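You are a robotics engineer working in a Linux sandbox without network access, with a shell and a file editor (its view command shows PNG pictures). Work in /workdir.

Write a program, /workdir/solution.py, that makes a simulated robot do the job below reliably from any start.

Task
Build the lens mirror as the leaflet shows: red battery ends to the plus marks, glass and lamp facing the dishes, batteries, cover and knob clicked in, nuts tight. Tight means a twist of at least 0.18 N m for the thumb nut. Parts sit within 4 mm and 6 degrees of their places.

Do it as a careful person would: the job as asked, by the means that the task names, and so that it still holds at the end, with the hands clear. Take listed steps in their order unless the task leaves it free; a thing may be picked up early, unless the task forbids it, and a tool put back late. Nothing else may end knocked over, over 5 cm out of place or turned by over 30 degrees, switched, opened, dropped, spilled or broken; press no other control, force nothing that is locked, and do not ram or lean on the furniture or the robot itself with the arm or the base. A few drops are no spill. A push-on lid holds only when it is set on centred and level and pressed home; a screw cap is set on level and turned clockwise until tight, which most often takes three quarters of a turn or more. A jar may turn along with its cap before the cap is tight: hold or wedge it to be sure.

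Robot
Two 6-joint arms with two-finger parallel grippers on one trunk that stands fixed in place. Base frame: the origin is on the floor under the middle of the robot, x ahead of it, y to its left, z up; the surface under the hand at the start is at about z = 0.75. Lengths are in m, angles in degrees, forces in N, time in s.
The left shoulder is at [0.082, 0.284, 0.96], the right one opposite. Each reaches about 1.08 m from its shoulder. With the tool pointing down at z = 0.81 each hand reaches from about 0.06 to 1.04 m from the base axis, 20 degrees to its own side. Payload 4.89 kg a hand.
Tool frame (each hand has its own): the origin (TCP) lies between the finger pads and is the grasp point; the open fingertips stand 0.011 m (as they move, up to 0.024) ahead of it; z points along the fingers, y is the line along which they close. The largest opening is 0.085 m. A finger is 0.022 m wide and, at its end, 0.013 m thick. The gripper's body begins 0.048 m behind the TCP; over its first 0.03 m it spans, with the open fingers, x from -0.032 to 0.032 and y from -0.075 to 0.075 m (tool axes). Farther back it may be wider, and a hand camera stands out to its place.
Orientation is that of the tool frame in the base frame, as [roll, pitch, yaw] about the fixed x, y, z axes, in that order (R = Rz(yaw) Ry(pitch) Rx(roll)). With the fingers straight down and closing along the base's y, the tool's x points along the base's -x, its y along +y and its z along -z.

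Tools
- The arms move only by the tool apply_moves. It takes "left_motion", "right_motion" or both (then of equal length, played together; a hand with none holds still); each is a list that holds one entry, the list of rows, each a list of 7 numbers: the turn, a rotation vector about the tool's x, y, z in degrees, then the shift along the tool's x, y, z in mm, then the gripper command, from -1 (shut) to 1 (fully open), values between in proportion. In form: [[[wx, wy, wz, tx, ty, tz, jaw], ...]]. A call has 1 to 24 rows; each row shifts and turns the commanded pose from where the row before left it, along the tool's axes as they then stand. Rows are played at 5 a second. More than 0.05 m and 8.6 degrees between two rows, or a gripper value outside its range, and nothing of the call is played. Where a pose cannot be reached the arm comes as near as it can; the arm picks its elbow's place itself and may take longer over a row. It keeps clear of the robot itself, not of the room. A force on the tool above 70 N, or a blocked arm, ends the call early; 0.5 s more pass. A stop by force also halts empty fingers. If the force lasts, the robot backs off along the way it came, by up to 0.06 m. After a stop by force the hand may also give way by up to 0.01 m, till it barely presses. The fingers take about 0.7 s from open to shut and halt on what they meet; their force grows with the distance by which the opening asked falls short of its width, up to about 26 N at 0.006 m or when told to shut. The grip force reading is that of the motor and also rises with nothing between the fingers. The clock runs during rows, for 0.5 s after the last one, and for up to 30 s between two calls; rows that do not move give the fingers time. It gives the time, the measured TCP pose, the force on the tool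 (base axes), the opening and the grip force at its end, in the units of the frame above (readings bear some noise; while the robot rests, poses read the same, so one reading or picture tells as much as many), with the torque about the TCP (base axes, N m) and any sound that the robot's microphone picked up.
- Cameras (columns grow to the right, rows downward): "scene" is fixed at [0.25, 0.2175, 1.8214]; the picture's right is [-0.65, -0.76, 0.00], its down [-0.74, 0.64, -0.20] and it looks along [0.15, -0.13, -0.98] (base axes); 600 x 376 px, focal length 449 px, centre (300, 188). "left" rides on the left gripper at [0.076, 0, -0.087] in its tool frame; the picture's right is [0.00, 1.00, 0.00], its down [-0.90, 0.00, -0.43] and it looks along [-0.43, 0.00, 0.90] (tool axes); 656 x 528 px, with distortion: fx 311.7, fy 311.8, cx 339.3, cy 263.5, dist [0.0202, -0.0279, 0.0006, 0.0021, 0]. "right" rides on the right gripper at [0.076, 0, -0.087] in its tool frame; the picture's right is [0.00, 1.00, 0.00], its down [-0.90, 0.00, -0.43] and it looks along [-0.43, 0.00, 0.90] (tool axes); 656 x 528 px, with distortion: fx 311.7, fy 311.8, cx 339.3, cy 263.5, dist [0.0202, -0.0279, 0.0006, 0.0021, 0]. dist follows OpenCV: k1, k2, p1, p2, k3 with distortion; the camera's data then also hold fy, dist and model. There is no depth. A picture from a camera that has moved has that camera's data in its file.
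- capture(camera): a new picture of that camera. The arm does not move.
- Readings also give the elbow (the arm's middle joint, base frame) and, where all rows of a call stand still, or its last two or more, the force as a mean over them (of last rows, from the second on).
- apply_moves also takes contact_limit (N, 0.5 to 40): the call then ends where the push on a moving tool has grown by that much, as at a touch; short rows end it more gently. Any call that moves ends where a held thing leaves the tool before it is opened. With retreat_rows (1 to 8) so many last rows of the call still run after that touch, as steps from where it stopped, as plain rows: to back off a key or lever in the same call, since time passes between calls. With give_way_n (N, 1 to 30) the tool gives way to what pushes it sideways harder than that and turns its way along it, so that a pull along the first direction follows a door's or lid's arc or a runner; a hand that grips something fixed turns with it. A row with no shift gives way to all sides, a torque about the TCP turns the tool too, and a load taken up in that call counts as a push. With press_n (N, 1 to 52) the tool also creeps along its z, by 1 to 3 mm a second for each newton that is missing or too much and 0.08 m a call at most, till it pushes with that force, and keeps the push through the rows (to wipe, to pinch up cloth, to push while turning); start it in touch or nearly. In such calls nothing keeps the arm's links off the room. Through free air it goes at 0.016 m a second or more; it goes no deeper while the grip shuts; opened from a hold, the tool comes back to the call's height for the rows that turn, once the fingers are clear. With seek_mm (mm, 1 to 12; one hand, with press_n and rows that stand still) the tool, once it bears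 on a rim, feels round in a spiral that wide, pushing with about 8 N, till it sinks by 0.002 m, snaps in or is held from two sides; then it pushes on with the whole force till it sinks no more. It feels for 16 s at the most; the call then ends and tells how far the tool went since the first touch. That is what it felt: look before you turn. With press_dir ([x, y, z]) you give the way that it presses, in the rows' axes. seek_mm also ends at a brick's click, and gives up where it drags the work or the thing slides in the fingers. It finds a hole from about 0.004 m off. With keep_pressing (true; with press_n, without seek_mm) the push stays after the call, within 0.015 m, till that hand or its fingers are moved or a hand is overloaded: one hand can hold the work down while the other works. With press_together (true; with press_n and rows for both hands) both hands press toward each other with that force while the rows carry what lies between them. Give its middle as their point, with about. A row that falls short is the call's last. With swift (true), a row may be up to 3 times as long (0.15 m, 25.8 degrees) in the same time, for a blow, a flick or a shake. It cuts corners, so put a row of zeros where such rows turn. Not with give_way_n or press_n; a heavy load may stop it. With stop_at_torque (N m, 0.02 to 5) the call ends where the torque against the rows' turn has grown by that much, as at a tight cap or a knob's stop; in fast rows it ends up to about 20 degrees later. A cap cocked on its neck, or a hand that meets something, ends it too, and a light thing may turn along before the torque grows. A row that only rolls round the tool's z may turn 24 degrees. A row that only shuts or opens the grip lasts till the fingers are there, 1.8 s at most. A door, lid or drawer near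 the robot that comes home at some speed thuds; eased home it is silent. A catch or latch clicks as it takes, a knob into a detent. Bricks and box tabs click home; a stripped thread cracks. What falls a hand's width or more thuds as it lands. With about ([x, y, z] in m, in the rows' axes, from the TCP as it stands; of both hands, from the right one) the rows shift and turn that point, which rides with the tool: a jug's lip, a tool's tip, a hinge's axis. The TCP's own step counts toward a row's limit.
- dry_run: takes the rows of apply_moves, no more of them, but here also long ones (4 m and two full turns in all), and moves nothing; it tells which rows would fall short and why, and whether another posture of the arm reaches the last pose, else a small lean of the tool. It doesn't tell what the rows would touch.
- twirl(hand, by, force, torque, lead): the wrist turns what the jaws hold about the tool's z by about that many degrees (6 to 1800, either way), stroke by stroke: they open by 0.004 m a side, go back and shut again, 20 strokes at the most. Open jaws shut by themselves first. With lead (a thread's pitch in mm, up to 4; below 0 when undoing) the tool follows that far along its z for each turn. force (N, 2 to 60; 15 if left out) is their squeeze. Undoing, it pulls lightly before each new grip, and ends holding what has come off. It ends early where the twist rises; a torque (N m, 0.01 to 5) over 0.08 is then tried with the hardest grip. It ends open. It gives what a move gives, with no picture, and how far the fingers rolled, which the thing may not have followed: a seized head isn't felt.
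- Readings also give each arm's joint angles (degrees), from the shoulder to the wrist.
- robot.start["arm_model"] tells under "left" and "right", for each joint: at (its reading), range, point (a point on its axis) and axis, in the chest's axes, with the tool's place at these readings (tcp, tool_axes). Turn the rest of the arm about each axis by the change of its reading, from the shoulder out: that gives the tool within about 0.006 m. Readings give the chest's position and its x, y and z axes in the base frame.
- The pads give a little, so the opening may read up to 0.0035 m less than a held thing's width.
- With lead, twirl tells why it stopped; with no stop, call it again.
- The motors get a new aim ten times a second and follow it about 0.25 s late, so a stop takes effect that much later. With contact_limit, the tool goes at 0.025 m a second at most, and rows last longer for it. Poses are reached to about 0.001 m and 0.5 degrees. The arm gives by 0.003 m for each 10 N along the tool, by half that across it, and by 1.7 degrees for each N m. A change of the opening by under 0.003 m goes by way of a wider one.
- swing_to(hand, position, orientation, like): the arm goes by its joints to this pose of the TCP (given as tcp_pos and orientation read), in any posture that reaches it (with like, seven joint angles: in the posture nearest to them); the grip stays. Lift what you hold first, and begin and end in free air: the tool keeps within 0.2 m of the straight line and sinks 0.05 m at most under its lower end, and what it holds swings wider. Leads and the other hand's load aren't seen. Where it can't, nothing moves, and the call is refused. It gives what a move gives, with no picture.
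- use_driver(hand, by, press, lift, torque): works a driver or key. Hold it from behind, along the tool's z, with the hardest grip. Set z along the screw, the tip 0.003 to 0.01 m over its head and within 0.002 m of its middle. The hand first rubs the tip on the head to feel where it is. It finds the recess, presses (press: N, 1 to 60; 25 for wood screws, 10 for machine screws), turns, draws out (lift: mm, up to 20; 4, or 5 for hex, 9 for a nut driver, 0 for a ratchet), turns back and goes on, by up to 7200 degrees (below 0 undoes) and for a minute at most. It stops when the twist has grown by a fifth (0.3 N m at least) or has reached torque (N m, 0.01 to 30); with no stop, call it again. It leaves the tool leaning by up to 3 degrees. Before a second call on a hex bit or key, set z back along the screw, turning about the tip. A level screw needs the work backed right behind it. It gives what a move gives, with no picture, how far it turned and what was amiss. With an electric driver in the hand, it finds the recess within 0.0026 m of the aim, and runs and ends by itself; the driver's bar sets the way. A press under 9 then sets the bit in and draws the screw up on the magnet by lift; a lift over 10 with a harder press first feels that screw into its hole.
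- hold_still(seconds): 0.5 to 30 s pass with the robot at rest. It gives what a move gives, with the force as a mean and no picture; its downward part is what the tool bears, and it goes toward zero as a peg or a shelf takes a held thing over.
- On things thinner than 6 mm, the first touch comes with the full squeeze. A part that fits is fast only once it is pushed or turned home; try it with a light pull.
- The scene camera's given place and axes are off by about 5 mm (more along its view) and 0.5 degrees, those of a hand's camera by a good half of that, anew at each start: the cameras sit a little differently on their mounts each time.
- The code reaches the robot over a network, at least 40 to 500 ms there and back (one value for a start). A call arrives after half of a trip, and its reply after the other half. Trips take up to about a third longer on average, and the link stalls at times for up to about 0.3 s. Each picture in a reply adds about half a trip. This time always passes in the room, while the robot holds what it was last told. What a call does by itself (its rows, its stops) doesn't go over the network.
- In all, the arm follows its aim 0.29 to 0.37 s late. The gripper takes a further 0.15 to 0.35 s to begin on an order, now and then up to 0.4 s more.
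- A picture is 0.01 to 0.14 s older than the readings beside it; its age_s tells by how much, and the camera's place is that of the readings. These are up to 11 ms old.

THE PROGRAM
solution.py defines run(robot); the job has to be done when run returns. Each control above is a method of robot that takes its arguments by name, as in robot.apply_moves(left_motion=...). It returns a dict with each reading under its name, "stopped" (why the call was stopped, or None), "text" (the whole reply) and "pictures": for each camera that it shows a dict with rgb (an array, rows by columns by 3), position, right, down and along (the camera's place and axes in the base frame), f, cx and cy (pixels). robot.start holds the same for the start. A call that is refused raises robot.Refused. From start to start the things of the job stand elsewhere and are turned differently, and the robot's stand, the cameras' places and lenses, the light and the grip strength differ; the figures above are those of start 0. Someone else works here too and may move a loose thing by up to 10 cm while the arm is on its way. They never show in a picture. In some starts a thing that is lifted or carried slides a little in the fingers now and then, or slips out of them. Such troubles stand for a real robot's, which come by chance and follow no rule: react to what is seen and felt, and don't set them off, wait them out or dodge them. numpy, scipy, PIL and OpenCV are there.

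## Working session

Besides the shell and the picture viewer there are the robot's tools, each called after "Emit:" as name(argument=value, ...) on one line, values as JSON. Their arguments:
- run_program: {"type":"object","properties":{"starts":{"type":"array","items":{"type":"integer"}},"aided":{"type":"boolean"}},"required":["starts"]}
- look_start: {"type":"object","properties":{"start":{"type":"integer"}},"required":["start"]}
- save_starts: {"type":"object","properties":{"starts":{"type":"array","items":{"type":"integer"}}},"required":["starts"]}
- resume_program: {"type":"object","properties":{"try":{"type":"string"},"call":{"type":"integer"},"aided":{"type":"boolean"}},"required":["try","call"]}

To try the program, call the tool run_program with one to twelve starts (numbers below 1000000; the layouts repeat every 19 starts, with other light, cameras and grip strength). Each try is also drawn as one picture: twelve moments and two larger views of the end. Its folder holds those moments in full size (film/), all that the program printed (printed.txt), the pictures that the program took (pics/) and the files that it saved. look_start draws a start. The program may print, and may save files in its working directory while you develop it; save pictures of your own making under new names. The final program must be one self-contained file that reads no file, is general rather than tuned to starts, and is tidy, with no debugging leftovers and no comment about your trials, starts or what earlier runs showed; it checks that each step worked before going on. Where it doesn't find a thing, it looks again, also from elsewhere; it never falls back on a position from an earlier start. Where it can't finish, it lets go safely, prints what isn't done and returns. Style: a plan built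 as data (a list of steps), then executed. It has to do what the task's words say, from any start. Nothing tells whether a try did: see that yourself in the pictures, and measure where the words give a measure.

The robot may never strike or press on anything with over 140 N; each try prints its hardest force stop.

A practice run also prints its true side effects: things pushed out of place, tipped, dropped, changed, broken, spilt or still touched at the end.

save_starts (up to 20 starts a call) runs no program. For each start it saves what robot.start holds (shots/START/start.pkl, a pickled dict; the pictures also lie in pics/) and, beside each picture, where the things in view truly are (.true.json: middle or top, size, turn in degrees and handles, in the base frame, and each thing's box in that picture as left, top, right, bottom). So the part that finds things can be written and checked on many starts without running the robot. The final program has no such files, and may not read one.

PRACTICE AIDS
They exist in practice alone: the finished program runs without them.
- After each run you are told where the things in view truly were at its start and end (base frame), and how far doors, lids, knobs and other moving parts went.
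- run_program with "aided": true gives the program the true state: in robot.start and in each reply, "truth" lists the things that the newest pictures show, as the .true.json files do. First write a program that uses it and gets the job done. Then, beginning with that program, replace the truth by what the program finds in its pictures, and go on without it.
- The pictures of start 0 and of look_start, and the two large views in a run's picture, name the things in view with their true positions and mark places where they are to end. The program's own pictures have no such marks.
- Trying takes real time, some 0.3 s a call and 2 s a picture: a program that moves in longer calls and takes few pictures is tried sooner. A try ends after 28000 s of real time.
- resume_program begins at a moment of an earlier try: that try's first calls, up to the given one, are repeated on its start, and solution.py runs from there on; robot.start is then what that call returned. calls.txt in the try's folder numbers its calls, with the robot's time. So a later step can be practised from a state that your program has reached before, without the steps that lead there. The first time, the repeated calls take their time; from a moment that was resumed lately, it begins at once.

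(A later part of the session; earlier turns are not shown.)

```bash
cd /workdir; cat src/f_bench.py; cat dev/trace.py; cat dev/state.py dev/util.py dev/ed.py
```

```text
# ---------------------------------------------------------------------------------------------------------------
# What stands where, and where the hands have room
# ---------------------------------------------------------------------------------------------------------------

COMFORT = 12 * MM
APPROACH = 45 * MM
NUDGE = 30 * MM
NO_LOAD = np.zeros((0, 3))


@dataclass(eq=False)
class Part:
    kind: Kind
    pose: np.ndarray
    built: bool = False

    def solids(self):
        return self.kind.solids(self.pose)

    def middle(self):
        corners = self.kind.corners(self.pose)
        return (corners.min(0) + corners.max(0)) / 2

    def touches(self, solids, margin):
        points = carry(self.pose, self.kind.skin)
        return len(clearances(points, np.zeros(len(points)), solids, margin)) > 0

    def overlaps(self, other):
        points = carry(self.pose, 0.7 * self.kind.skin + 0.3 * self.kind.skin.mean(0))
        return any((solid.clearance(points) < 0).any() for solid in other.solids())


@dataclass
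class Grasp:
    """How an arm takes a part: `hold` is the tool's pose in the part's frame, `opening` that on the way down."""
    arm: Arm
    part: Part
    grip: Grip
    hold: np.ndarray
    opening: float

    @property
    def let_go(self):
        """The opening that frees the part."""
        return (self.grip.width + 5) * MM

    @property
    def load(self):
        """Points on the held part, in the tool frame."""
        return carry(inverse(self.hold), self.part.kind.skin)

    def firm(self):
        """Whether the shut fingers stand as far apart as they do on the part."""
        return -3.5 * MM < self.arm.gap - self.grip.width * MM < 2.5 * MM


def cheapest_first(options):
    """Sorts pairs of (costs, option) by the sum of the costs, working these out only as far as it has to.

    An option with an infinite cost is left out.
    """
    heap = [(0.0, index, iter(costs), option) for index, (costs, option) in enumerate(options)]
    while heap:
        total, index, costs, option = heapq.heappop(heap)
        cost = next(costs, None)
        if cost is None:
            yield option
        elif np.isfinite(cost):
            heapq.heappush(heap, (total + cost, index, costs, option))


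class Bench:
    """The parts and whatever else is in the way, in the foot's frame.

    astray: for each kind of which a part has been lost from sight, that part as it was last.
    seats: for the kind that is being built in, the seats that are still empty.
    failures: the hands and poses with which a part could not be taken.
    """

    def __init__(self):
        self.parts, self.leaflet, self.failures = [], [], []
        self.astray, self.seats = {}, {}

    def loose(self, kind):
        return [part for part in self.parts if part.kind.proper is kind and not part.built]

    def lose(self, part):
        self.parts.remove(part)
        self.astray[part.kind.proper] = part

    def places(self, kind, but=None):
        """The empty racks of a kind; if such a part is astray, also where it stood and the empty seats near there."""
        places, lost = list(kind.racks), self.astray.get(kind)
        if lost:
            places += [seat for seat in self.seats.get(kind, ()) if np.linalg.norm((seat - lost.pose)[:2, 3]) < 60 * MM]
            places += [lost.pose] if lost.kind.racks else []
        taken = [part.pose for part in self.parts if part.kind is kind and part is not but]
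        return [pose for pose in places if all(distance(pose, other) > 10 * MM for other in taken)]

    def blockers(self, but=None):
        """What may hide a part from a camera, the foot aside."""
        others = [solid for part in self.parts if part is not but for solid in part.solids()]
        return BOARD_FITTINGS + self.leaflet + others

    def obstacles(self, but=None):
        """All that a hand has to keep clear of, with the places where a part that is astray may stand.

        Beside the parts stand other people's things, which it stays above.
        """
        maybe = [solid for kind in self.astray for pose in self.places(kind) for solid in kind.solids(pose)]
        sides = []
        for side in (1, -1):
            edge = max([445] + [side * part.middle()[1] / MM + 70 for part in self.parts])
            sides += [box(-250, 400, side * (edge - 25), side * 900, -40, -22),
                      box(-250, 400, side * edge, side * 900, -40, 100)]
        return self.blockers(but) + FOOT_SOLIDS + [TABLE, BOARD, KNOB_SHAFT] + maybe + sides

    @staticmethod
    def gaps(arm, tool, joints, opening, obstacles, load=NO_LOAD):
        """How near the hand, its load (points in the tool frame) and the forearm come to the obstacles."""
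        points, radii = hand_balls(round(opening, 3))
        forearm = carry(arm.frame, arm.links.forearm(joints))
        points, radii = carry(tool, np.r_[points, load]), np.r_[radii, np.zeros(len(load))]
        return np.r_[clearances(points, radii, obstacles, COMFORT),
                     clearances(forearm, np.full(len(forearm), LINK_RADIUS), obstacles, COMFORT)]

    def burden(self, arm, tool, opening, obstacles, load=NO_LOAD):
        """How cramped, far out or far round a pose is for an arm; infinite if it is out of reach or has no room."""
        joints = arm.joints_for(tool)
        gaps = self.gaps(arm, tool, joints, opening, obstacles, load) if joints is not None else np.zeros(1)
        if (gaps < 1 * MM).any():
            return np.inf
        failures = sum(side == arm.side and distance(tool, failed) < 0.06 and apart(tool, failed) < 25
                       for side, failed in self.failures)
        stretch = max((60 - joints[2]) / 25, (joints[2] - 145) / 15, 0) ** 2
        return (4 * (1 - gaps / COMFORT) ** 3).sum() + stretch + abs(joints[-1] - arm.joints[-1]) / 400 + 3 * failures

    def grasps(self, arms, parts, seats=()):
        """The ways to take one of some parts, the best first: such that it can be set into one of the seats, if any."""
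        obstacles = {part: self.obstacles(part) for part in parts}
        known = {}

        def burden(grasp, tool, opening):
            key = grasp.arm, grasp.part, opening, (np.round(tool, 4) + 0.0).tobytes()
            if key not in known:
                known[key] = self.burden(grasp.arm, tool, opening, obstacles[grasp.part])
            return known[key]

        def costs(grasp, awkwardness):
            yield awkwardness + max(-5 * grasp.arm.outward * grasp.part.middle()[1], 0.0)
            for height, weight in ((0.0, 1.0), (APPROACH / 2, 0.1), (APPROACH, 0.1)):
                yield weight * burden(grasp, grasp.part.pose @ raised(grasp.hold, height), grasp.opening)
            if seats:
                yield min(burden(grasp, seat @ grasp.hold, grasp.let_go) for seat in seats)

        options = [(Grasp(arm, part, grip, hold, (grip.width + spare) * MM), awkwardness + narrowness)
                   for part in parts for grip, hold, awkwardness in holds(part.kind) if grip.builds or not seats
                   for arm in arms for spare, narrowness in ((12, 0.0), (6, 1.0))]
        return cheapest_first((costs(*option), option[0]) for option in options)

    def good_seats(self, grasp, seats, release=0.0):
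        """Those of some seats over which the fingers can let go of the held part, the best first."""
        obstacles = self.obstacles(grasp.part)
        burdens = [self.burden(grasp.arm, raised(seat, release) @ grasp.hold, grasp.let_go, obstacles)
                   for seat in seats]
        return cheapest_first(([burden], seat) for burden, seat in zip(burdens, seats))

    def room(self, part, pose):
        """How much room a part at a pose and the hand over it would have; it counts less far from the middle."""
        points = np.r_[carry(pose, part.kind.skin[::3]), [pose[:3, 3] + 0.09 * UP]]
        gaps = clearances(points, np.r_[np.zeros(len(points) - 1), 0.06], self.blockers(part) + FOOT_SOLIDS, 0.03)
        return gaps.min(initial=0.03) - 0.05 * abs(pose[0, 3])

    def free_spots(self, part, righting=False):
        """The poses in which a part can be set down, as it lies or righted: in a rack, or where there is most room.

        A fallen post does not go into a rack, as nobody knows yet on which side its groove is.
        """
        kind, stance = part.kind.righted if righting else (part.kind, np.eye(4))
        spins = SPINS[::3] if kind.proper.twins is SPINS else EITHER_WAY
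        if part.kind.racks:
            return [rack @ spin for rack in self.places(kind, but=part) for spin in spins]
        spots = [place(x, y, 0, yaw) @ raised(stance, BOARD_TOP - kind.corners()[:, 2].min())
                 for x in range(-80, 101, 20) for y in range(-280, 281, 20) for yaw in (0, 90)]
        others = self.blockers(part) + FOOT_SOLIDS
        spots = [spot for spot in spots if (ground(part.kind.corners(spot)) == BOARD_TOP).all()
                 and distance(spot, part.pose) > 30 * MM and not Part(part.kind, spot).touches(others, 4 * MM)]
        spots.sort(key=lambda spot: 0.04 * distance(spot, part.pose) - self.room(part, spot))
        return [at(spot[:3, 3], spin @ spot) for spot in spots[:30:3] for spin in spins]

    def handy_spots(self, arms, part):
        """The free spots for a held part; for one that has fallen over, those from which it could then be righted."""
        spots = self.free_spots(part)
        if not part.kind.righted:
            return spots
        aims, rest = self.free_spots(part, righting=True)[::3], copy.copy(self)
        rest.parts = [other for other in self.parts if other is not part]
        handy = (spot for spot in spots if any(rest.grasps(arms, [Part(part.kind, spot)], aims)))
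        return list(itertools.islice(handy, 10)) or spots

    def pushes(self, part):
        """The ways to push a part just under its top: (the fingertips' place behind it, x ahead; how little it helps).

        A long part that is pushed off its middle swings about its other end. One that stands on edge falls over.
        """
        skin = carry(part.pose, part.kind.skin)
        for way, share, depth in itertools.product(SPINS[::2], (0, 0.3, -0.3), (6 * MM, 3 * MM)):
            local = carry(inverse(way), skin)
            side = share * np.ptp(local[:, 1])
            ahead = local[np.abs(local[:, 1] - local[:, 1].mean() - side) < 15 * MM]
            height = ahead[:, 2].max() - depth
            tips = way @ shift(ahead[ahead[:, 2] > height, 0].min() - 17 * MM, local[:, 1].mean() + side, height)
            pivot = tips @ shift(y=-2 * side)
            move = turned(-UP * NUDGE / (2 * side)) if abs(side) > 25 * MM else shift(NUDGE)
            after = pivot @ move @ inverse(pivot) @ part.pose
            jams = Part(part.kind, after).touches(self.blockers(part) + FOOT_SOLIDS, -4 * MM)
            topples = abs(way[:3, 0] @ part.pose[:3, 2])
            yield tips, 15 + 5 * jams + abs(share) - 200 * depth - 150 * self.room(part, after) - 6 * topples

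    def nudges(self, arms, part):
        """The ways to push a part to where it has more room, the best first: (arm, first pose, last pose)."""
        obstacles, options = self.obstacles(part), []

        def costs(arm, tools, cost):
            yield cost - 2 * arm.outward * part.middle()[1]
            yield from (self.burden(arm, tool, 0.0, obstacles) for tool in tools)

        for (tips, cost), spin, lean, arm in itertools.product(self.pushes(part), SPINS[::6], (0, 30, -30), arms):
            tool = spin @ turn('y', lean) @ POINTING_DOWN @ shift(np.sign(lean) * 11 * MM, 0, -tip_reach(0.0))
            tools = tips @ tool, tips @ shift(NUDGE) @ tool
            options.append((costs(arm, tools, cost + abs(lean) / 30), (arm, *tools)))
        return cheapest_first(options)

    def hoists(self, grasp, goal):
        """The poses near a high goal in which the held part is still low over the bench, the best first."""
        obstacles = self.obstacles(grasp.part)
        low = raised(goal, 13 * MM - carry(goal, grasp.load)[:, 2].min())

        def costs(tool):
            yield 20 * distance(tool, low) + 3 * distance(tool, grasp.arm.pose) + 10 * max(low[0, 3] - tool[0, 3], 0)
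            yield 5 * self.burden(grasp.arm, tool, grasp.grip.width * MM, obstacles, grasp.load)

        tools = [shift(*reach * spin[:2, 0]) @ low for reach in np.arange(0.06, 0.2, 0.02) for spin in SPINS[::2]]
        return cheapest_first((costs(tool), tool) for tool in tools)

    def routes(self, arm, goal, grasp=None):
        """The clear ways to a goal (up, across and down) as the poses of their rows, the lowest first.

        A held part is carried round tall things where it can be, so that it would not fall far.
        """
        start = arm.pose
        obstacles = self.obstacles(grasp and grasp.part)
        load = grasp.load if grasp else NO_LOAD
        gap = grasp.grip.width * MM if grasp else arm.opening

        def passes(tools, joints, margin):
            """The joint angles at the last of some poses; None if one of them is out of reach or cramped."""
            for tool in tools:
                joints = arm.joints_for(tool, joints)
                if joints is None or (self.gaps(arm, tool, joints, gap, obstacles, load) < margin).any():
                    return None
            return joints

        lowest = np.r_[load, [[0, 0, tip_reach(gap)]]]
        hanging = max(-carry(at(0.0, tool), lowest)[:, 2].min() for tool in (start, goal))
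        floor = max(min(start[2, 3], goal[2, 3]), hanging + (12 if grasp else 35) * MM)
        turning = heading(goal @ inverse(start))
        tilt = apart(turn('z', turning) @ start, goal)
        aside = np.cross(UP, unit((goal - start)[:3, 3] * (1, 1, 0)))
        bends = [width * MM * aside for width in ((0, 50, -50, 100, -100, 150, -150) if grasp else (0,))]
        for height in floor + np.arange(0, 0.36, 0.02):
            first, last = (raised(tool, max(height - tool[2, 3], 0.0)) for tool in (start, goal))
            for spin, bend in itertools.product((turning, turning - np.copysign(360, turning)), bends):
                count = int(max((distance(first, last) + np.linalg.norm(bend)) / (15 * MM), (abs(spin) + tilt) / 8)) + 2
                joints = passes(sweep(first, last, np.linspace(0, 1, count), spin, bend), arm.joints, 9 * MM)
                down = sweep(last, goal, np.linspace(0, 1, int(distance(last, goal) / (20 * MM)) + 1, endpoint=False))
                if joints is not None and passes(down, joints, 0.0) is not None:
                    yield eased(start, first) + eased(first, last, spin, bend) + eased(last, goal)
                    break

    def viewpoints(self, arm, points, others, avoid):
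        """The poses from which an arm's camera sees some points past others from a new side, the best first."""
        obstacles = self.obstacles()
        middle = (points.min(0) + points.max(0)) / 2
        near = 0.17 + 0.7 * np.linalg.norm(np.ptp(points, axis=0))

        def costs(camera, awkwardness):
            angles = [angle_between(camera[:3, 2], view.pose[:3, 2]) for view in avoid]
            yield awkwardness + 5 * sum(max(0.0, 1 - angle / 35) for angle in angles)
            yield 5 * np.any([solid.hides(camera[:3, 3], points) for solid in others + [TABLE]], 0).mean()
            yield 5 * self.burden(arm, raised(camera @ inverse(arm.mount), -10 * MM), WIDEST, obstacles)

        options = []
        for yaw, pitch, extra in itertools.product(range(0, 360, 30), (0, 20), (0.0, 0.06, 0.12)):
            camera = turn('z', yaw) @ turn('y', pitch) @ POINTING_DOWN @ arm.mount
            camera = at(middle - (near + extra) * camera[:3, 2], camera)
            options.append((costs(camera, 8 * extra + pitch / 60), camera @ inverse(arm.mount)))
        return cheapest_first(options)




# ===== development trace (not part of the final program) =====
import pickle as _pk, time as _time, traceback as _tb
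_LOG = open('trace.txt', 'w'); _N = {'pic': 0, 'call': 0, 'clock': 0, 'step': 'start'}; _B = {}
_NAMES = {'battery': 'battery', 'cover': 'battery cover', 'knob': 'dimmer knob', 'blue dish': 'lens dish', 'green dish': 'lens dish',
          'post': 'grooved post', 'mirror': 'round mirror', 'lamp bar': 'lamp bar', 'nut': 'thumb nut'}
def _log(*a):
    print(f"[{_N['call']} {_N['clock']:.0f}]", *a, file=_LOG); _LOG.flush()
def _kn(k): return k.name + '!' * bool(k.righted) + '!' * (k is NUT_ON_HEAD)
def _show(p):
    return f"{np.round(p[:3,3]*1e3,1).tolist()} {np.round(Rotation.from_matrix(p[:3,:3]).as_euler('xyz',degrees=True),1).tolist()}".replace(', ', ',')
def _true(part):
    T = _N.get('truth') or []; f = _N.get('foot')
    c = part.kind.corners(); m = carry(part.pose, (c.min(0) + c.max(0)) / 2)
    T = [t for t in T if t['name'] == _NAMES[part.kind.name]]
    if not T or f is None: return ''
    t = min(T, key=lambda t: np.linalg.norm(np.array(t['centre']) - f - m))
    return f"est-true {np.round((m - np.array(t['centre']) + f) * 1e3, 1).tolist()} tilt {t['tilt']} yaw {t['yaw']}"
class _Proxy:
    def __init__(s, r): s.r = r; s.start = r.start; s.Refused = r.Refused
    def __getattr__(s, name):
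        def call(**kw):
            _N['call'] += 1
            r = getattr(s.r, name)(**kw)
            if r.get('truth'):
                _N['truth'] = r['truth']
                for t in r['truth']:
                    if t['name'] == 'mirror foot' and 'foot' not in _N: _N['foot'] = np.array(t['centre']) + [0.0004, 0.0004, 0.0085]
            if name == 'capture':
                _N['pic'] += 1; _N['reply'] = r; return r
            if name == 'dry_run':
                if 'fall short' in r['text']: _log('   DRY', r['text'][:160])
                return r
            _N['clock'] = r.get('clock', 0)
            side = kw.get('hand') or [k for k in kw if k.endswith('_motion')][0][:-7]
            keep = [l.replace("the force on the tool changed by as much as was asked; the commanded pose now lies on the row's line, as far along as the tool got", 'TOUCH')[:170]
                    for l in r['text'].split('\n') if not l.startswith(('left_', 'right_', 'chest', 'clock')) and 'joints allow' not in l]
            opts = {k: v for k, v in kw.items() if not k.endswith('_motion') and k != 'press_dir'}
            arm = [a for a in _B['b'].arms if a.side == side][0]
            z = carry(arm.frame, np.array(r[side + '_tcp_pos']) + arm.offset)
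            _log('   .', side[0], name[:5], len(kw.get(side + '_motion', [[]])[0]), opts or '', np.round(z * 1e3, 1).tolist(), r[side + '_orientation'], 'f', r[side + '_ft_force'], 'tz', r[side + '_ft_torque'][2], *(['top', round(_N.pop('top'))] if 'top' in _N else []), 'gap', r[side + '_finger_gap'], keep or '')
            if name == 'twirl' and 'keys' not in _N: _N['keys'] = 1; _log({k: v for k, v in r.items() if not k.startswith(('left_', 'right_', 'chest', 'text', 'truth'))})
            return r
        return call
def _wrap(cls, name, after=None, before=None):
    f = getattr(cls, name)
    def g(self, *a, **k):
        if before: before(self, *a, **k)
        t = _time.process_time(); r = f(self, *a, **k)
        if after: after(self, r, _time.process_time() - t, *a, **k)
        return r
    setattr(cls, name, g)
def _captured(arm, view, dt):
    b = _B['b']; n = f"v{_N['pic']:03d}"; view.name = n
    g = b.grasp
    _pk.dump(dict(picture={k: v for k, v in _N['reply']['pictures'][arm.side].items() if k != 'rgb'}, side=arm.side, gap=arm.gap, mount=arm.mount, frame=arm.frame, error=arm.camera_error, step=_N['step'],
                  truth=_N['reply'].get('truth'), foot=_N.get('foot'), parts=[(_kn(p.kind), p.pose, p.built) for p in b.bench.parts], leaflets=[(l.corners, l.faces) for l in b.bench.leaflet],
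                  held=g and (b.bench.parts.index(g.part), g.hold)), open(n + '.pkl', 'wb'))
    cv2.imwrite(n + '.png', view.pixels[:, :, ::-1]); _log('   pic', n, arm.side, 'drift', round(distance(view.tool, arm.pose) * 1e3, 2))
_wrap(Arm, 'capture', _captured)
_wrap(Builder, '__init__', before=lambda b, r, p: _B.update(b=b))
_wrap(Builder, 'carry_out', before=lambda b, s: (_N.update(step=s.name), _log('STEP', s.name)))
_wrap(Builder, 'get_bearings', lambda b, r, dt: [_log('CAL', a.side, _show(inverse(a.frame)), _show(a.camera_error)) for a in b.arms] + [_log('LEAF', [(np.round(l.low, 3).tolist(), np.round(l.high, 3).tolist()) for l in b.bench.leaflet])])
_wrap(Builder, 'take_stock', lambda b, r, dt, v: [_log('STOCK', round(dt), len(b.bench.parts))] + [_log('    ', _kn(p.kind), _show(p.pose), _true(p)) for p in b.bench.parts if not p.built])
_wrap(Builder, 'approach', lambda b, r, dt, k, s: _log(' GRASP', r[0].arm.side, r[1], 'part', _show(r[0].part.pose), 'hold', _show(r[0].hold), r[0].opening, round(dt, 1)))
_wrap(Builder, 'refit', lambda b, r, dt, p, v, d, *a, **k: (len(a) > 2 or np.abs(k.get('guess', np.eye(4)) - np.eye(4)).max() > 0) or _log('  FIT', p.kind.name, [x.name for x in v], d[0], r.seen.tolist(), r.matched.tolist(), round(r.share, 2), _show(r.pose), 'moved', _show(at((r.pose - p.pose)[:3, 3], r.pose @ inverse(p.pose))), _true(Part(p.kind, r.pose))))
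_wrap(Builder, 'fit_held', lambda b, r, dt, p, v: _log('  HELD', round(r.share, 2), r.seen, _show(r.pose), round(dt, 1), _true(Part(p.kind, r.pose))))
_wrap(Builder, 'measure_hold', lambda b, r, dt: _log('  HOLD', 'slid', round(r * 1e3, 1), _show(b.grasp.hold), 'frame', _show(inverse(b.grasp.arm.frame))))
_wrap(Arm, 'wring', lambda a, r, dt, *x: _log(' WRUNG', round(r, 3)))
_wrap(Builder, 'find_for', lambda b, r, dt, k: _log(' placed', [s.name for s in b.placed if s.kind is k]))
_wrap(Builder, 'review', before=lambda b: _log('STEP review'))
_wrap(Builder, 'pick_up', lambda b, r, dt, g: _log(' LIFTED', g.part.kind.name))
_wrap(Builder, 'height_over', lambda b, r, dt, s: _log('  height', round(r * 1e3, 2)))
_wrap(Builder, 'recover', before=lambda b: 'NoneType: None' in _tb.format_exc() or _log('TROUBLE', _tb.format_exc().strip().split('\n')[-1]))
def _glide(arm, poses, *a, **k):
    g = _B['b'].grasp
    if g and len(poses) > 6: _N['top'] = max(g.part.kind.corners(p @ inverse(g.hold))[:, 2].min() for p in poses) * 1e3
_wrap(Arm, 'glide', before=_glide)
_run = run
def run(robot):
    try: _run(_Proxy(robot))
    except BaseException:
        _log(_tb.format_exc()); raise
    finally: _log('END', 'pics', _N['pic'], 'cpu', round(_time.process_time()))
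"""Restores the program's state from a traced run."""
from util import *
KINDS={k.name:k for k in KIT}; KINDS.update({'post!':FALLEN_POST,'nut!':NUT_ON_RIM,'nut!!':NUT_ON_HEAD})
class R:
    Refused=KeyError
    def __init__(s,n): s.start=pickle.load(open(f'/workdir/shots/{n%19}/start.pkl','rb'))
def view(run,n):
    f=f'/workdir/runs/{run}/v{n:03d}'; d=pickle.load(open(f+'.pkl','rb'))
    v=View({**d['picture'],'rgb':cv2.imread(f+'.png')[:,:,::-1]},d['mount'],d['gap']).place(d['frame'],d['error']); v.name=f'v{n:03d}'; v.d=d
    return v
def last(run): return max(int(f[-7:-4]) for f in glob.glob(f'/workdir/runs/{run}/v*.pkl'))
def restore(run,n=None):
    n=n or last(run); b=Builder(R(int(run.split('start')[1])),PLAN)
    for i in range(1,n+1):
        d=pickle.load(open(f'/workdir/runs/{run}/v{i:03d}.pkl','rb'))
        a=[a for a in b.arms if a.side==d['side']][0]; a.frame,a.camera_error=d['frame'],d['error']
    for a in b.arms:
        if abs(a.frame[0,3]-d['frame'][0,3])>0.003: a.frame=d['frame']
    b.bench.parts=[Part(KINDS[k],p,bl) for k,p,bl in d['parts']]; b.bench.leaflet=[Solid(*l) for l in d['leaflets']]
    return b
import pickle,glob,os,time,sys
from lib import *
np.set_printoptions(suppress=True,linewidth=200)
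MOUNT=shift(0.076, 0, -0.087) @ turn('y', -25.5) @ turn('z', 90)
def loadview(f,cal=None):
    r=pickle.load(open(f,'rb')); side=list(r['pictures'])[0]
    gap=r['last'][side+'_finger_gap'] if 'last' in r else 0.085
    v=View(r['pictures'][side],MOUNT,gap); v.side=side; v.truth=r.get('truth'); v.name=os.path.basename(f)[:-4]; v.last=r.get('last')
    if cal: v.place(*cal[side])
    return v
def draw(kind,pose,view,blockers=(),size=None,out=300,reach=1.5):
    px=view.project(kind.corners(pose)); c=(px.min(0)+px.max(0))/2; h=size or (px.max(0)-px.min(0)).max()/2*1.25+5
    k=out/(2*h); M=np.array([[k,0,out/2-k*c[0]],[0,k,out/2-k*c[1]]])
    im=cv2.warpAffine(view.pixels,M,(out,out),flags=cv2.INTER_CUBIC)[:,:,::-1].copy()
    s,n,e=match_edges(kind,pose,view,blockers,reach); p=view.project(carry(pose,s))
    for a,b,nn in zip(p,e,n):
        ok=np.isfinite(b[0]) and abs((a-b)@nn)<0.9
        cv2.circle(im,tuple(np.round(M@np.r_[a,1]).astype(int)),1,(255,255,255) if ok else (255,0,255),-1)
    cv2.putText(im,getattr(view,'name',''),(2,12),0,0.4,(0,255,255),1)
    return im
def sheet(ims,cols,f='/workdir/tmp/a.png'):
    ims=list(ims)
    while len(ims)%cols: ims.append(ims[0]*0)
    cv2.imwrite(f,np.vstack([np.hstack(ims[i:i+cols]) for i in range(0,len(ims),cols)]))
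def show(p): return f"{np.round(p[:3,3]*1e3,1)} {np.round(Rotation.from_matrix(p[:3,:3]).as_euler('xyz',degrees=True),1)}"
def sub(f,a,b,n=1):
    p='/workdir/src/'+f; s=open(p).read(); assert s.count(a)>=1,(f,a); open(p,'w').write(s.replace(a,b) if n==0 else s.replace(a,b,n))
def between(f,a,b,new):
    """Replaces from the start of a up to (not including) b."""
    p='/workdir/src/'+f; s=open(p).read(); i=s.index(a); j=s.index(b,i+1) if b else len(s); open(p,'w').write(s[:i]+new+s[j:])
```

```bash
cd /workdir; for s in 33 36 31; do echo == $s; grep -nE "STEP|TROUBLE|GRASP|HELD|HOLD|WRUNG" runs/018_start$s/trace.txt | awk '/STEP.*lamp bar/{f=1} f' | cut -c1-220 | head -50; done
```

```text
== 33
667:[543 1090] STEP lamp bar
671:[546 1099]  GRASP right True part [190.1,-178.1,-26.6] [0.1,-0.4,1.5] hold [-2.0,-0.0,18.7] [-180.0,0.0,-90.0] 0.042 0.7
688:[561 1126]   HELD 0.77 [192] [-4.5,0.1,192.4] [-0.6,0.3,0.1] 0.1 
689:[561 1126]   HOLD slid 1.8 [-2.1,-0.5,19.4] [180.0,0.6,-90.0] frame [523.1,-121.4,783.2] [-0.0,0.0,0.0]
697:[567 1135]   HELD 0.81 [192] [-4.0,-0.7,175.6] [0.0,-0.1,0.2] 0.2 
698:[567 1135]   HOLD slid 1.0 [-2.1,-0.3,19.9] [180.0,0.3,-90.1] frame [523.1,-121.4,783.2] [-0.0,0.0,0.0]
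720:[584 1166] STEP right nut
726:[590 1186]  GRASP left True part [3.4,344.0,-26.9] [-2.3,-1.2,-1.5] hold [1.3,-2.3,21.8] [180.0,-12.0,120.0] 0.0375 4.6
745:[607 1216]   HELD 0.7 [71] [-5.5,-77.5,188.5] [1.1,0.4,-74.5] 0.1 
746:[607 1216]   HOLD slid 4.9 [-0.4,1.1,25.9] [180.0,-10.8,120.0] frame [522.7,-122.3,786.1] [-0.0,0.0,0.0]
751:[610 1220]   HELD 0.71 [70] [-4.4,-76.0,177.1] [0.0,-0.1,-74.9] 0.0 
752:[610 1220]   HOLD slid 0.1 [-0.4,1.1,25.9] [179.9,-10.8,120.0] frame [522.7,-122.3,786.1] [-0.0,0.0,0.0]
803:[656 1296]  WRUNG 0.025
806:[658 1300] TROUBLE <run_path>.Trouble: the nut does not get tight
807:[658 1300] STEP right nut
841:[690 1352]  WRUNG 0.035
844:[692 1356] TROUBLE <run_path>.Trouble: the nut does not get tight
845:[692 1356] STEP right nut
882:[727 1412]  WRUNG 0.02
885:[729 1416] TROUBLE <run_path>.Trouble: the nut does not get tight
886:[729 1416] STEP right nut
926:[767 1476]  WRUNG 0.03
929:[769 1480] TROUBLE <run_path>.Trouble: the nut does not get tight
930:[769 1480] STEP right nut
970:[807 1540]  WRUNG 0.015
973:[809 1545] TROUBLE <run_path>.Trouble: the nut does not get tight
974:[809 1545] STEP right nut
1011:[844 1600]  WRUNG 0.045
1014:[846 1604] TROUBLE <run_path>.Trouble: the nut does not get tight
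1015:[846 1604] STEP right nut
1036:[865 1636] TROUBLE <run_path>.Trouble: the left hand was stopped on its way (stopped in row 3 (left hand): the held thing left the tool; the commanded pose is now the measured one)
1037:[865 1636] STEP review
== 36
579:[488 820] STEP lamp bar
586:[495 836]  GRASP left True part [144.2,65.8,-21.3] [-2.2,8.8,-14.8] hold [-2.0,-30.0,18.7] [180.0,0.0,90.0] 0.042 0.9
604:[511 860]   HELD 0.89 [166] [-2.9,-0.3,193.3] [0.6,0.2,0.1] 0.2 
605:[511 860]   HOLD slid 1.6 [-1.9,-29.7,18.2] [-180.0,0.6,89.9] frame [522.8,-121.9,784.9] [-0.0,0.0,0.0]
613:[517 867]   HELD 0.89 [166] [-3.9,0.3,177.0] [0.1,-0.3,0.1] 0.1 
614:[517 867]   HOLD slid 0.1 [-1.9,-29.7,18.2] [-180.0,0.6,89.9] frame [522.8,-121.9,784.9] [-0.0,0.0,0.0]
636:[534 894] STEP right nut
640:[537 901]  GRASP left True part [-160.7,-16.6,-26.5] [0.4,-1.4,0.7] hold [-0.0,-0.0,20.1] [-180.0,0.0,-165.0] 0.0375 2.1
659:[554 926]   HELD 0.95 [75] [-2.4,-76.2,190.7] [-0.2,0.9,-0.0] 0.1 
660:[554 926]   HOLD slid 0.4 [-0.9,-0.2,20.8] [180.0,0.7,-165.0] frame [523.4,-121.9,784.9] [-0.0,0.0,0.0]
668:[560 932]   HELD 0.81 [74] [-2.2,-75.8,177.2] [0.2,0.9,-0.5] 0.1 
669:[560 932]   HOLD slid 0.1 [-1.1,-0.2,20.8] [180.0,1.2,-165.0] frame [523.2,-121.8,784.9] [-0.0,0.0,-0.0]
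724:[607 1153]  WRUNG 0.325
735:[616 1165] STEP left nut
739:[619 1172]  GRASP left True part [24.2,220.8,-21.0] [-1.0,-1.0,-0.3] hold [0.0,0.0,20.1] [180.0,0.0,45.0] 0.0375 1.6
757:[635 1195]   HELD 0.85 [73] [-3.5,74.7,192.1] [-0.1,-0.2,-15.3] 0.1 
758:[635 1195]   HOLD slid 0.8 [0.7,0.5,19.9] [-180.0,0.1,45.0] frame [523.2,-121.8,784.9] [-0.0,0.0,-0.0]
766:[641 1202]   HELD 0.71 [73] [-2.5,76.0,177.2] [0.0,-0.2,-15.3] 0.1 
767:[641 1202]   HOLD slid 0.1 [0.7,0.5,19.9] [-180.0,0.2,45.0] frame [523.2,-121.8,784.9] [-0.0,0.0,-0.0]
783:[652 1232]   HELD 0.72 [72] [-3.2,75.5,177.2] [-0.3,-0.5,-15.7] 0.1 
784:[652 1232]   HOLD slid 0.1 [0.8,0.5,19.9] [-179.9,0.3,45.0] frame [523.2,-121.8,784.9] [-0.0,0.0,-0.0]
802:[665 1264]   HELD 0.71 [72] [-3.7,75.7,177.2] [0.1,-0.2,-15.3] 0.1 
803:[665 1264]   HOLD slid 0.0 [0.8,0.5,19.9] [-179.9,0.4,45.0] frame [523.2,-121.8,784.9] [-0.0,0.0,-0.0]
821:[678 1297]   HELD 0.68 [72] [-3.2,75.2,176.5] [0.1,-0.2,-15.1] 0.1 
822:[678 1297]   HOLD slid 0.0 [0.9,0.5,19.9] [-179.9,0.4,45.0] frame [523.2,-121.8,784.9] [-0.0,0.0,-0.0]
827:[682 1302] TROUBLE <run_path>.Trouble: the nut does not go in
831:[685 1309]   HELD 0.97 [72] [-78.7,-179.1,5.8] [-0.4,-0.2,-45.0] 0.1 
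832:[685 1309]   HOLD slid 0.2 [0.7,0.4,19.8] [-179.9,0.1,45.0] frame [523.2,-121.8,784.9] [-0.0,0.0,-0.0]
840:[691 1316]   HELD 0.85 [72] [-79.3,-179.5,-10.0] [-0.2,0.3,-45.0] 0.1 
841:[691 1316]   HOLD slid 0.1 [0.6,0.3,19.8] [-179.9,0.0,45.0] frame [523.2,-121.8,784.9] [-0.0,0.0,-0.0]
855:[705 1336] STEP left nut
861:[711 1351]  GRASP right True part [-78.8,-179.6,-21.0] [0.2,-0.0,-45.0] hold [-0.0,-0.0,20.1] [-180.0,0.0,-90.0] 0.0375 1.4
881:[729 1382]   HELD 0.96 [78] [-1.1,75.7,193.7] [-1.6,0.3,-15.3] 0.0 
882:[729 1382]   HOLD slid 2.4 [-0.2,-0.8,18.6] [179.9,1.2,-90.0] frame [523.4,-120.3,783.6] [-0.0,0.0,-0.1]
890:[735 1389]   HELD 0.76 [78] [-2.2,75.3,177.2] [-0.1,0.2,-15.7] 0.1 
891:[735 1389]   HOLD slid 0.1 [-0.3,-0.8,18.6] [179.9,1.2,-90.0] frame [523.4,-120.3,783.6] [-0.0,0.0,-0.1]
906:[745 1418]   HELD 0.86 [78] [-2.9,76.4,176.8] [-0.4,0.1,-15.3] 0.1 
907:[745 1418]   HOLD slid 0.3 [-0.3,-1.1,18.6] [179.9,1.4,-90.0] frame [523.4,-120.3,783.6] [-0.0,0.0,-0.1]
967:[797 1647]  WRUNG 0.335
978:[806 1660] STEP review
== 31
602:[505 949] STEP lamp bar
607:[509 961]  GRASP right True part [-34.6,-272.8,-21.2] [0.1,1.2,-99.0] hold [-2.0,-0.0,18.7] [-180.0,0.0,-90.0] 0.042 1.2
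626:[526 992]   HELD 0.8 [205] [-3.4,1.7,191.8] [-0.5,0.0,-0.2] 0.2 
627:[526 992]   HOLD slid 1.3 [-1.8,-0.2,18.5] [180.0,0.4,-89.8] frame [573.6,-121.7,783.7] [-0.0,0.0,0.0]
635:[532 1000]   HELD 0.85 [205] [-3.7,0.4,177.1] [-0.3,0.0,-0.2] 0.1 
636:[532 1000]   HOLD slid 0.1 [-1.8,-0.2,18.5] [180.0,0.4,-89.9] frame [573.6,-121.7,783.7] [-0.0,0.0,0.0]
658:[549 1029] STEP right nut
664:[555 1048]  GRASP left True part [-153.7,303.5,-26.4] [-3.0,-1.2,1.4] hold [-0.0,0.0,20.1] [180.0,0.0,135.0] 0.0375 3.8
667:[556 1048] TROUBLE <run_path>.Trouble: the nut is no longer where it was
668:[556 1048] STEP right nut
683:[569 1076]  GRASP left True part [-118.7,355.5,-27.0] [-0.2,-0.7,0.9] hold [0.0,0.0,20.1] [180.0,0.0,30.0] 0.0375 2.5
702:[586 1105]   HELD 0.96 [75] [-5.0,-73.8,192.4] [0.4,-0.2,-30.1] 0.1 
703:[586 1105]   HOLD slid 0.5 [0.7,0.5,20.5] [-180.0,0.0,30.0] frame [574.1,-119.9,782.7] [0.0,0.0,0.1]
708:[589 1109]   HELD 0.75 [75] [-2.3,-75.4,177.1] [0.0,-0.3,-30.1] 0.1 
709:[589 1109]   HOLD slid 0.1 [0.8,0.6,20.5] [-180.0,0.2,30.0] frame [574.1,-119.9,782.7] [0.0,0.0,0.1]
724:[599 1140]   HELD 0.72 [76] [-1.7,-75.7,177.4] [0.1,-0.5,-30.1] 0.1 
725:[599 1140]   HOLD slid 0.1 [0.8,0.6,20.4] [-179.9,0.3,30.0] frame [574.1,-119.9,782.7] [0.0,0.0,0.1]
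742:[611 1173]   HELD 0.73 [75] [-2.7,-75.3,176.5] [0.1,-0.3,-30.3] 0.1 
743:[611 1173]   HOLD slid 0.0 [0.9,0.6,20.4] [-179.9,0.4,30.0] frame [574.1,-119.9,782.7] [0.0,0.0,0.1]
759:[622 1206]   HELD 0.75 [76] [-2.9,-75.3,176.7] [-0.2,0.0,-30.2] 0.0 
760:[622 1206]   HOLD slid 0.1 [0.8,0.6,20.4] [-179.9,0.4,30.0] frame [574.1,-119.9,782.7] [0.0,0.0,0.1]
765:[626 1212] TROUBLE <run_path>.Trouble: the nut does not go in
769:[629 1218]   HELD 0.95 [75] [-78.9,-180.3,4.8] [0.3,-0.2,-45.4] 0.1 
770:[629 1218]   HOLD slid 0.2 [0.6,0.5,20.3] [-179.9,0.2,30.0] frame [574.1,-119.9,782.7] [0.0,0.0,0.1]
778:[635 1226]   HELD 0.89 [75] [-80.4,-179.2,-11.4] [-0.3,-0.1,-44.8] 0.1 
779:[635 1226]   HOLD slid 0.1 [0.5,0.5,20.3] [-179.9,0.1,30.0] frame [574.1,-119.9,782.7] [0.0,0.0,0.1]
793:[649 1250] STEP right nut
799:[655 1269]  GRASP right True part [-78.9,-181.8,-22.0] [0.2,0.6,-44.8] hold [-0.0,-0.0,20.1] [180.0,0.0,-105.0] 0.0375 4.4
818:[672 1295]   HELD 0.89 [76] [-3.9,-74.1,190.7] [0.1,-0.3,-29.9] 0.1 
819:[672 1295]   HOLD slid 0.4 [0.1,0.3,19.5] [180.0,-0.3,-105.0] frame [573.8,-121.6,783.7] [-0.0,0.0,0.0]
827:[678 1303]   HELD 0.7 [76] [-2.0,-75.2,177.4] [-0.1,0.1,-30.0] 0.1 
828:[678 1303]   HOLD slid 0.1 [0.1,0.1,19.5] [179.9,-0.2,-105.0] frame [574.0,-121.6,783.7] [-0.0,0.0,0.0]
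887:[728 1540]  WRUNG 0.3
899:[738 1556] STEP left nut
904:[743 1579]  GRASP left True part [-125.3,108.5,-23.9] [3.1,-37.7,-0.3] hold [5.1,0.0,22.5] [180.0,-24.0,180.0] 0.0375 9.8
921:[758 1604]   HELD 0.69 [68] [-1.5,74.7,187.5] [0.0,4.7,14.7] 0.0 
922:[758 1604]   HOLD slid 6.0 [2.1,-0.0,27.8] [-180.0,-19.6,180.0] frame [573.5,-120.4,782.7] [0.0,0.0,0.1]
930:[764 1612]   HELD 0.74 [70] [-3.2,76.3,176.3] [-0.0,0.0,14.8] 0.0 
931:[764 1612]   HOLD slid 0.1 [2.0,-0.1,27.8] [-180.0,-19.6,180.0] frame [573.7,-120.5,782.7] [0.0,0.0,0.0]
986:[812 1841]  WRUNG 0.345
997:[821 1854] STEP review
```

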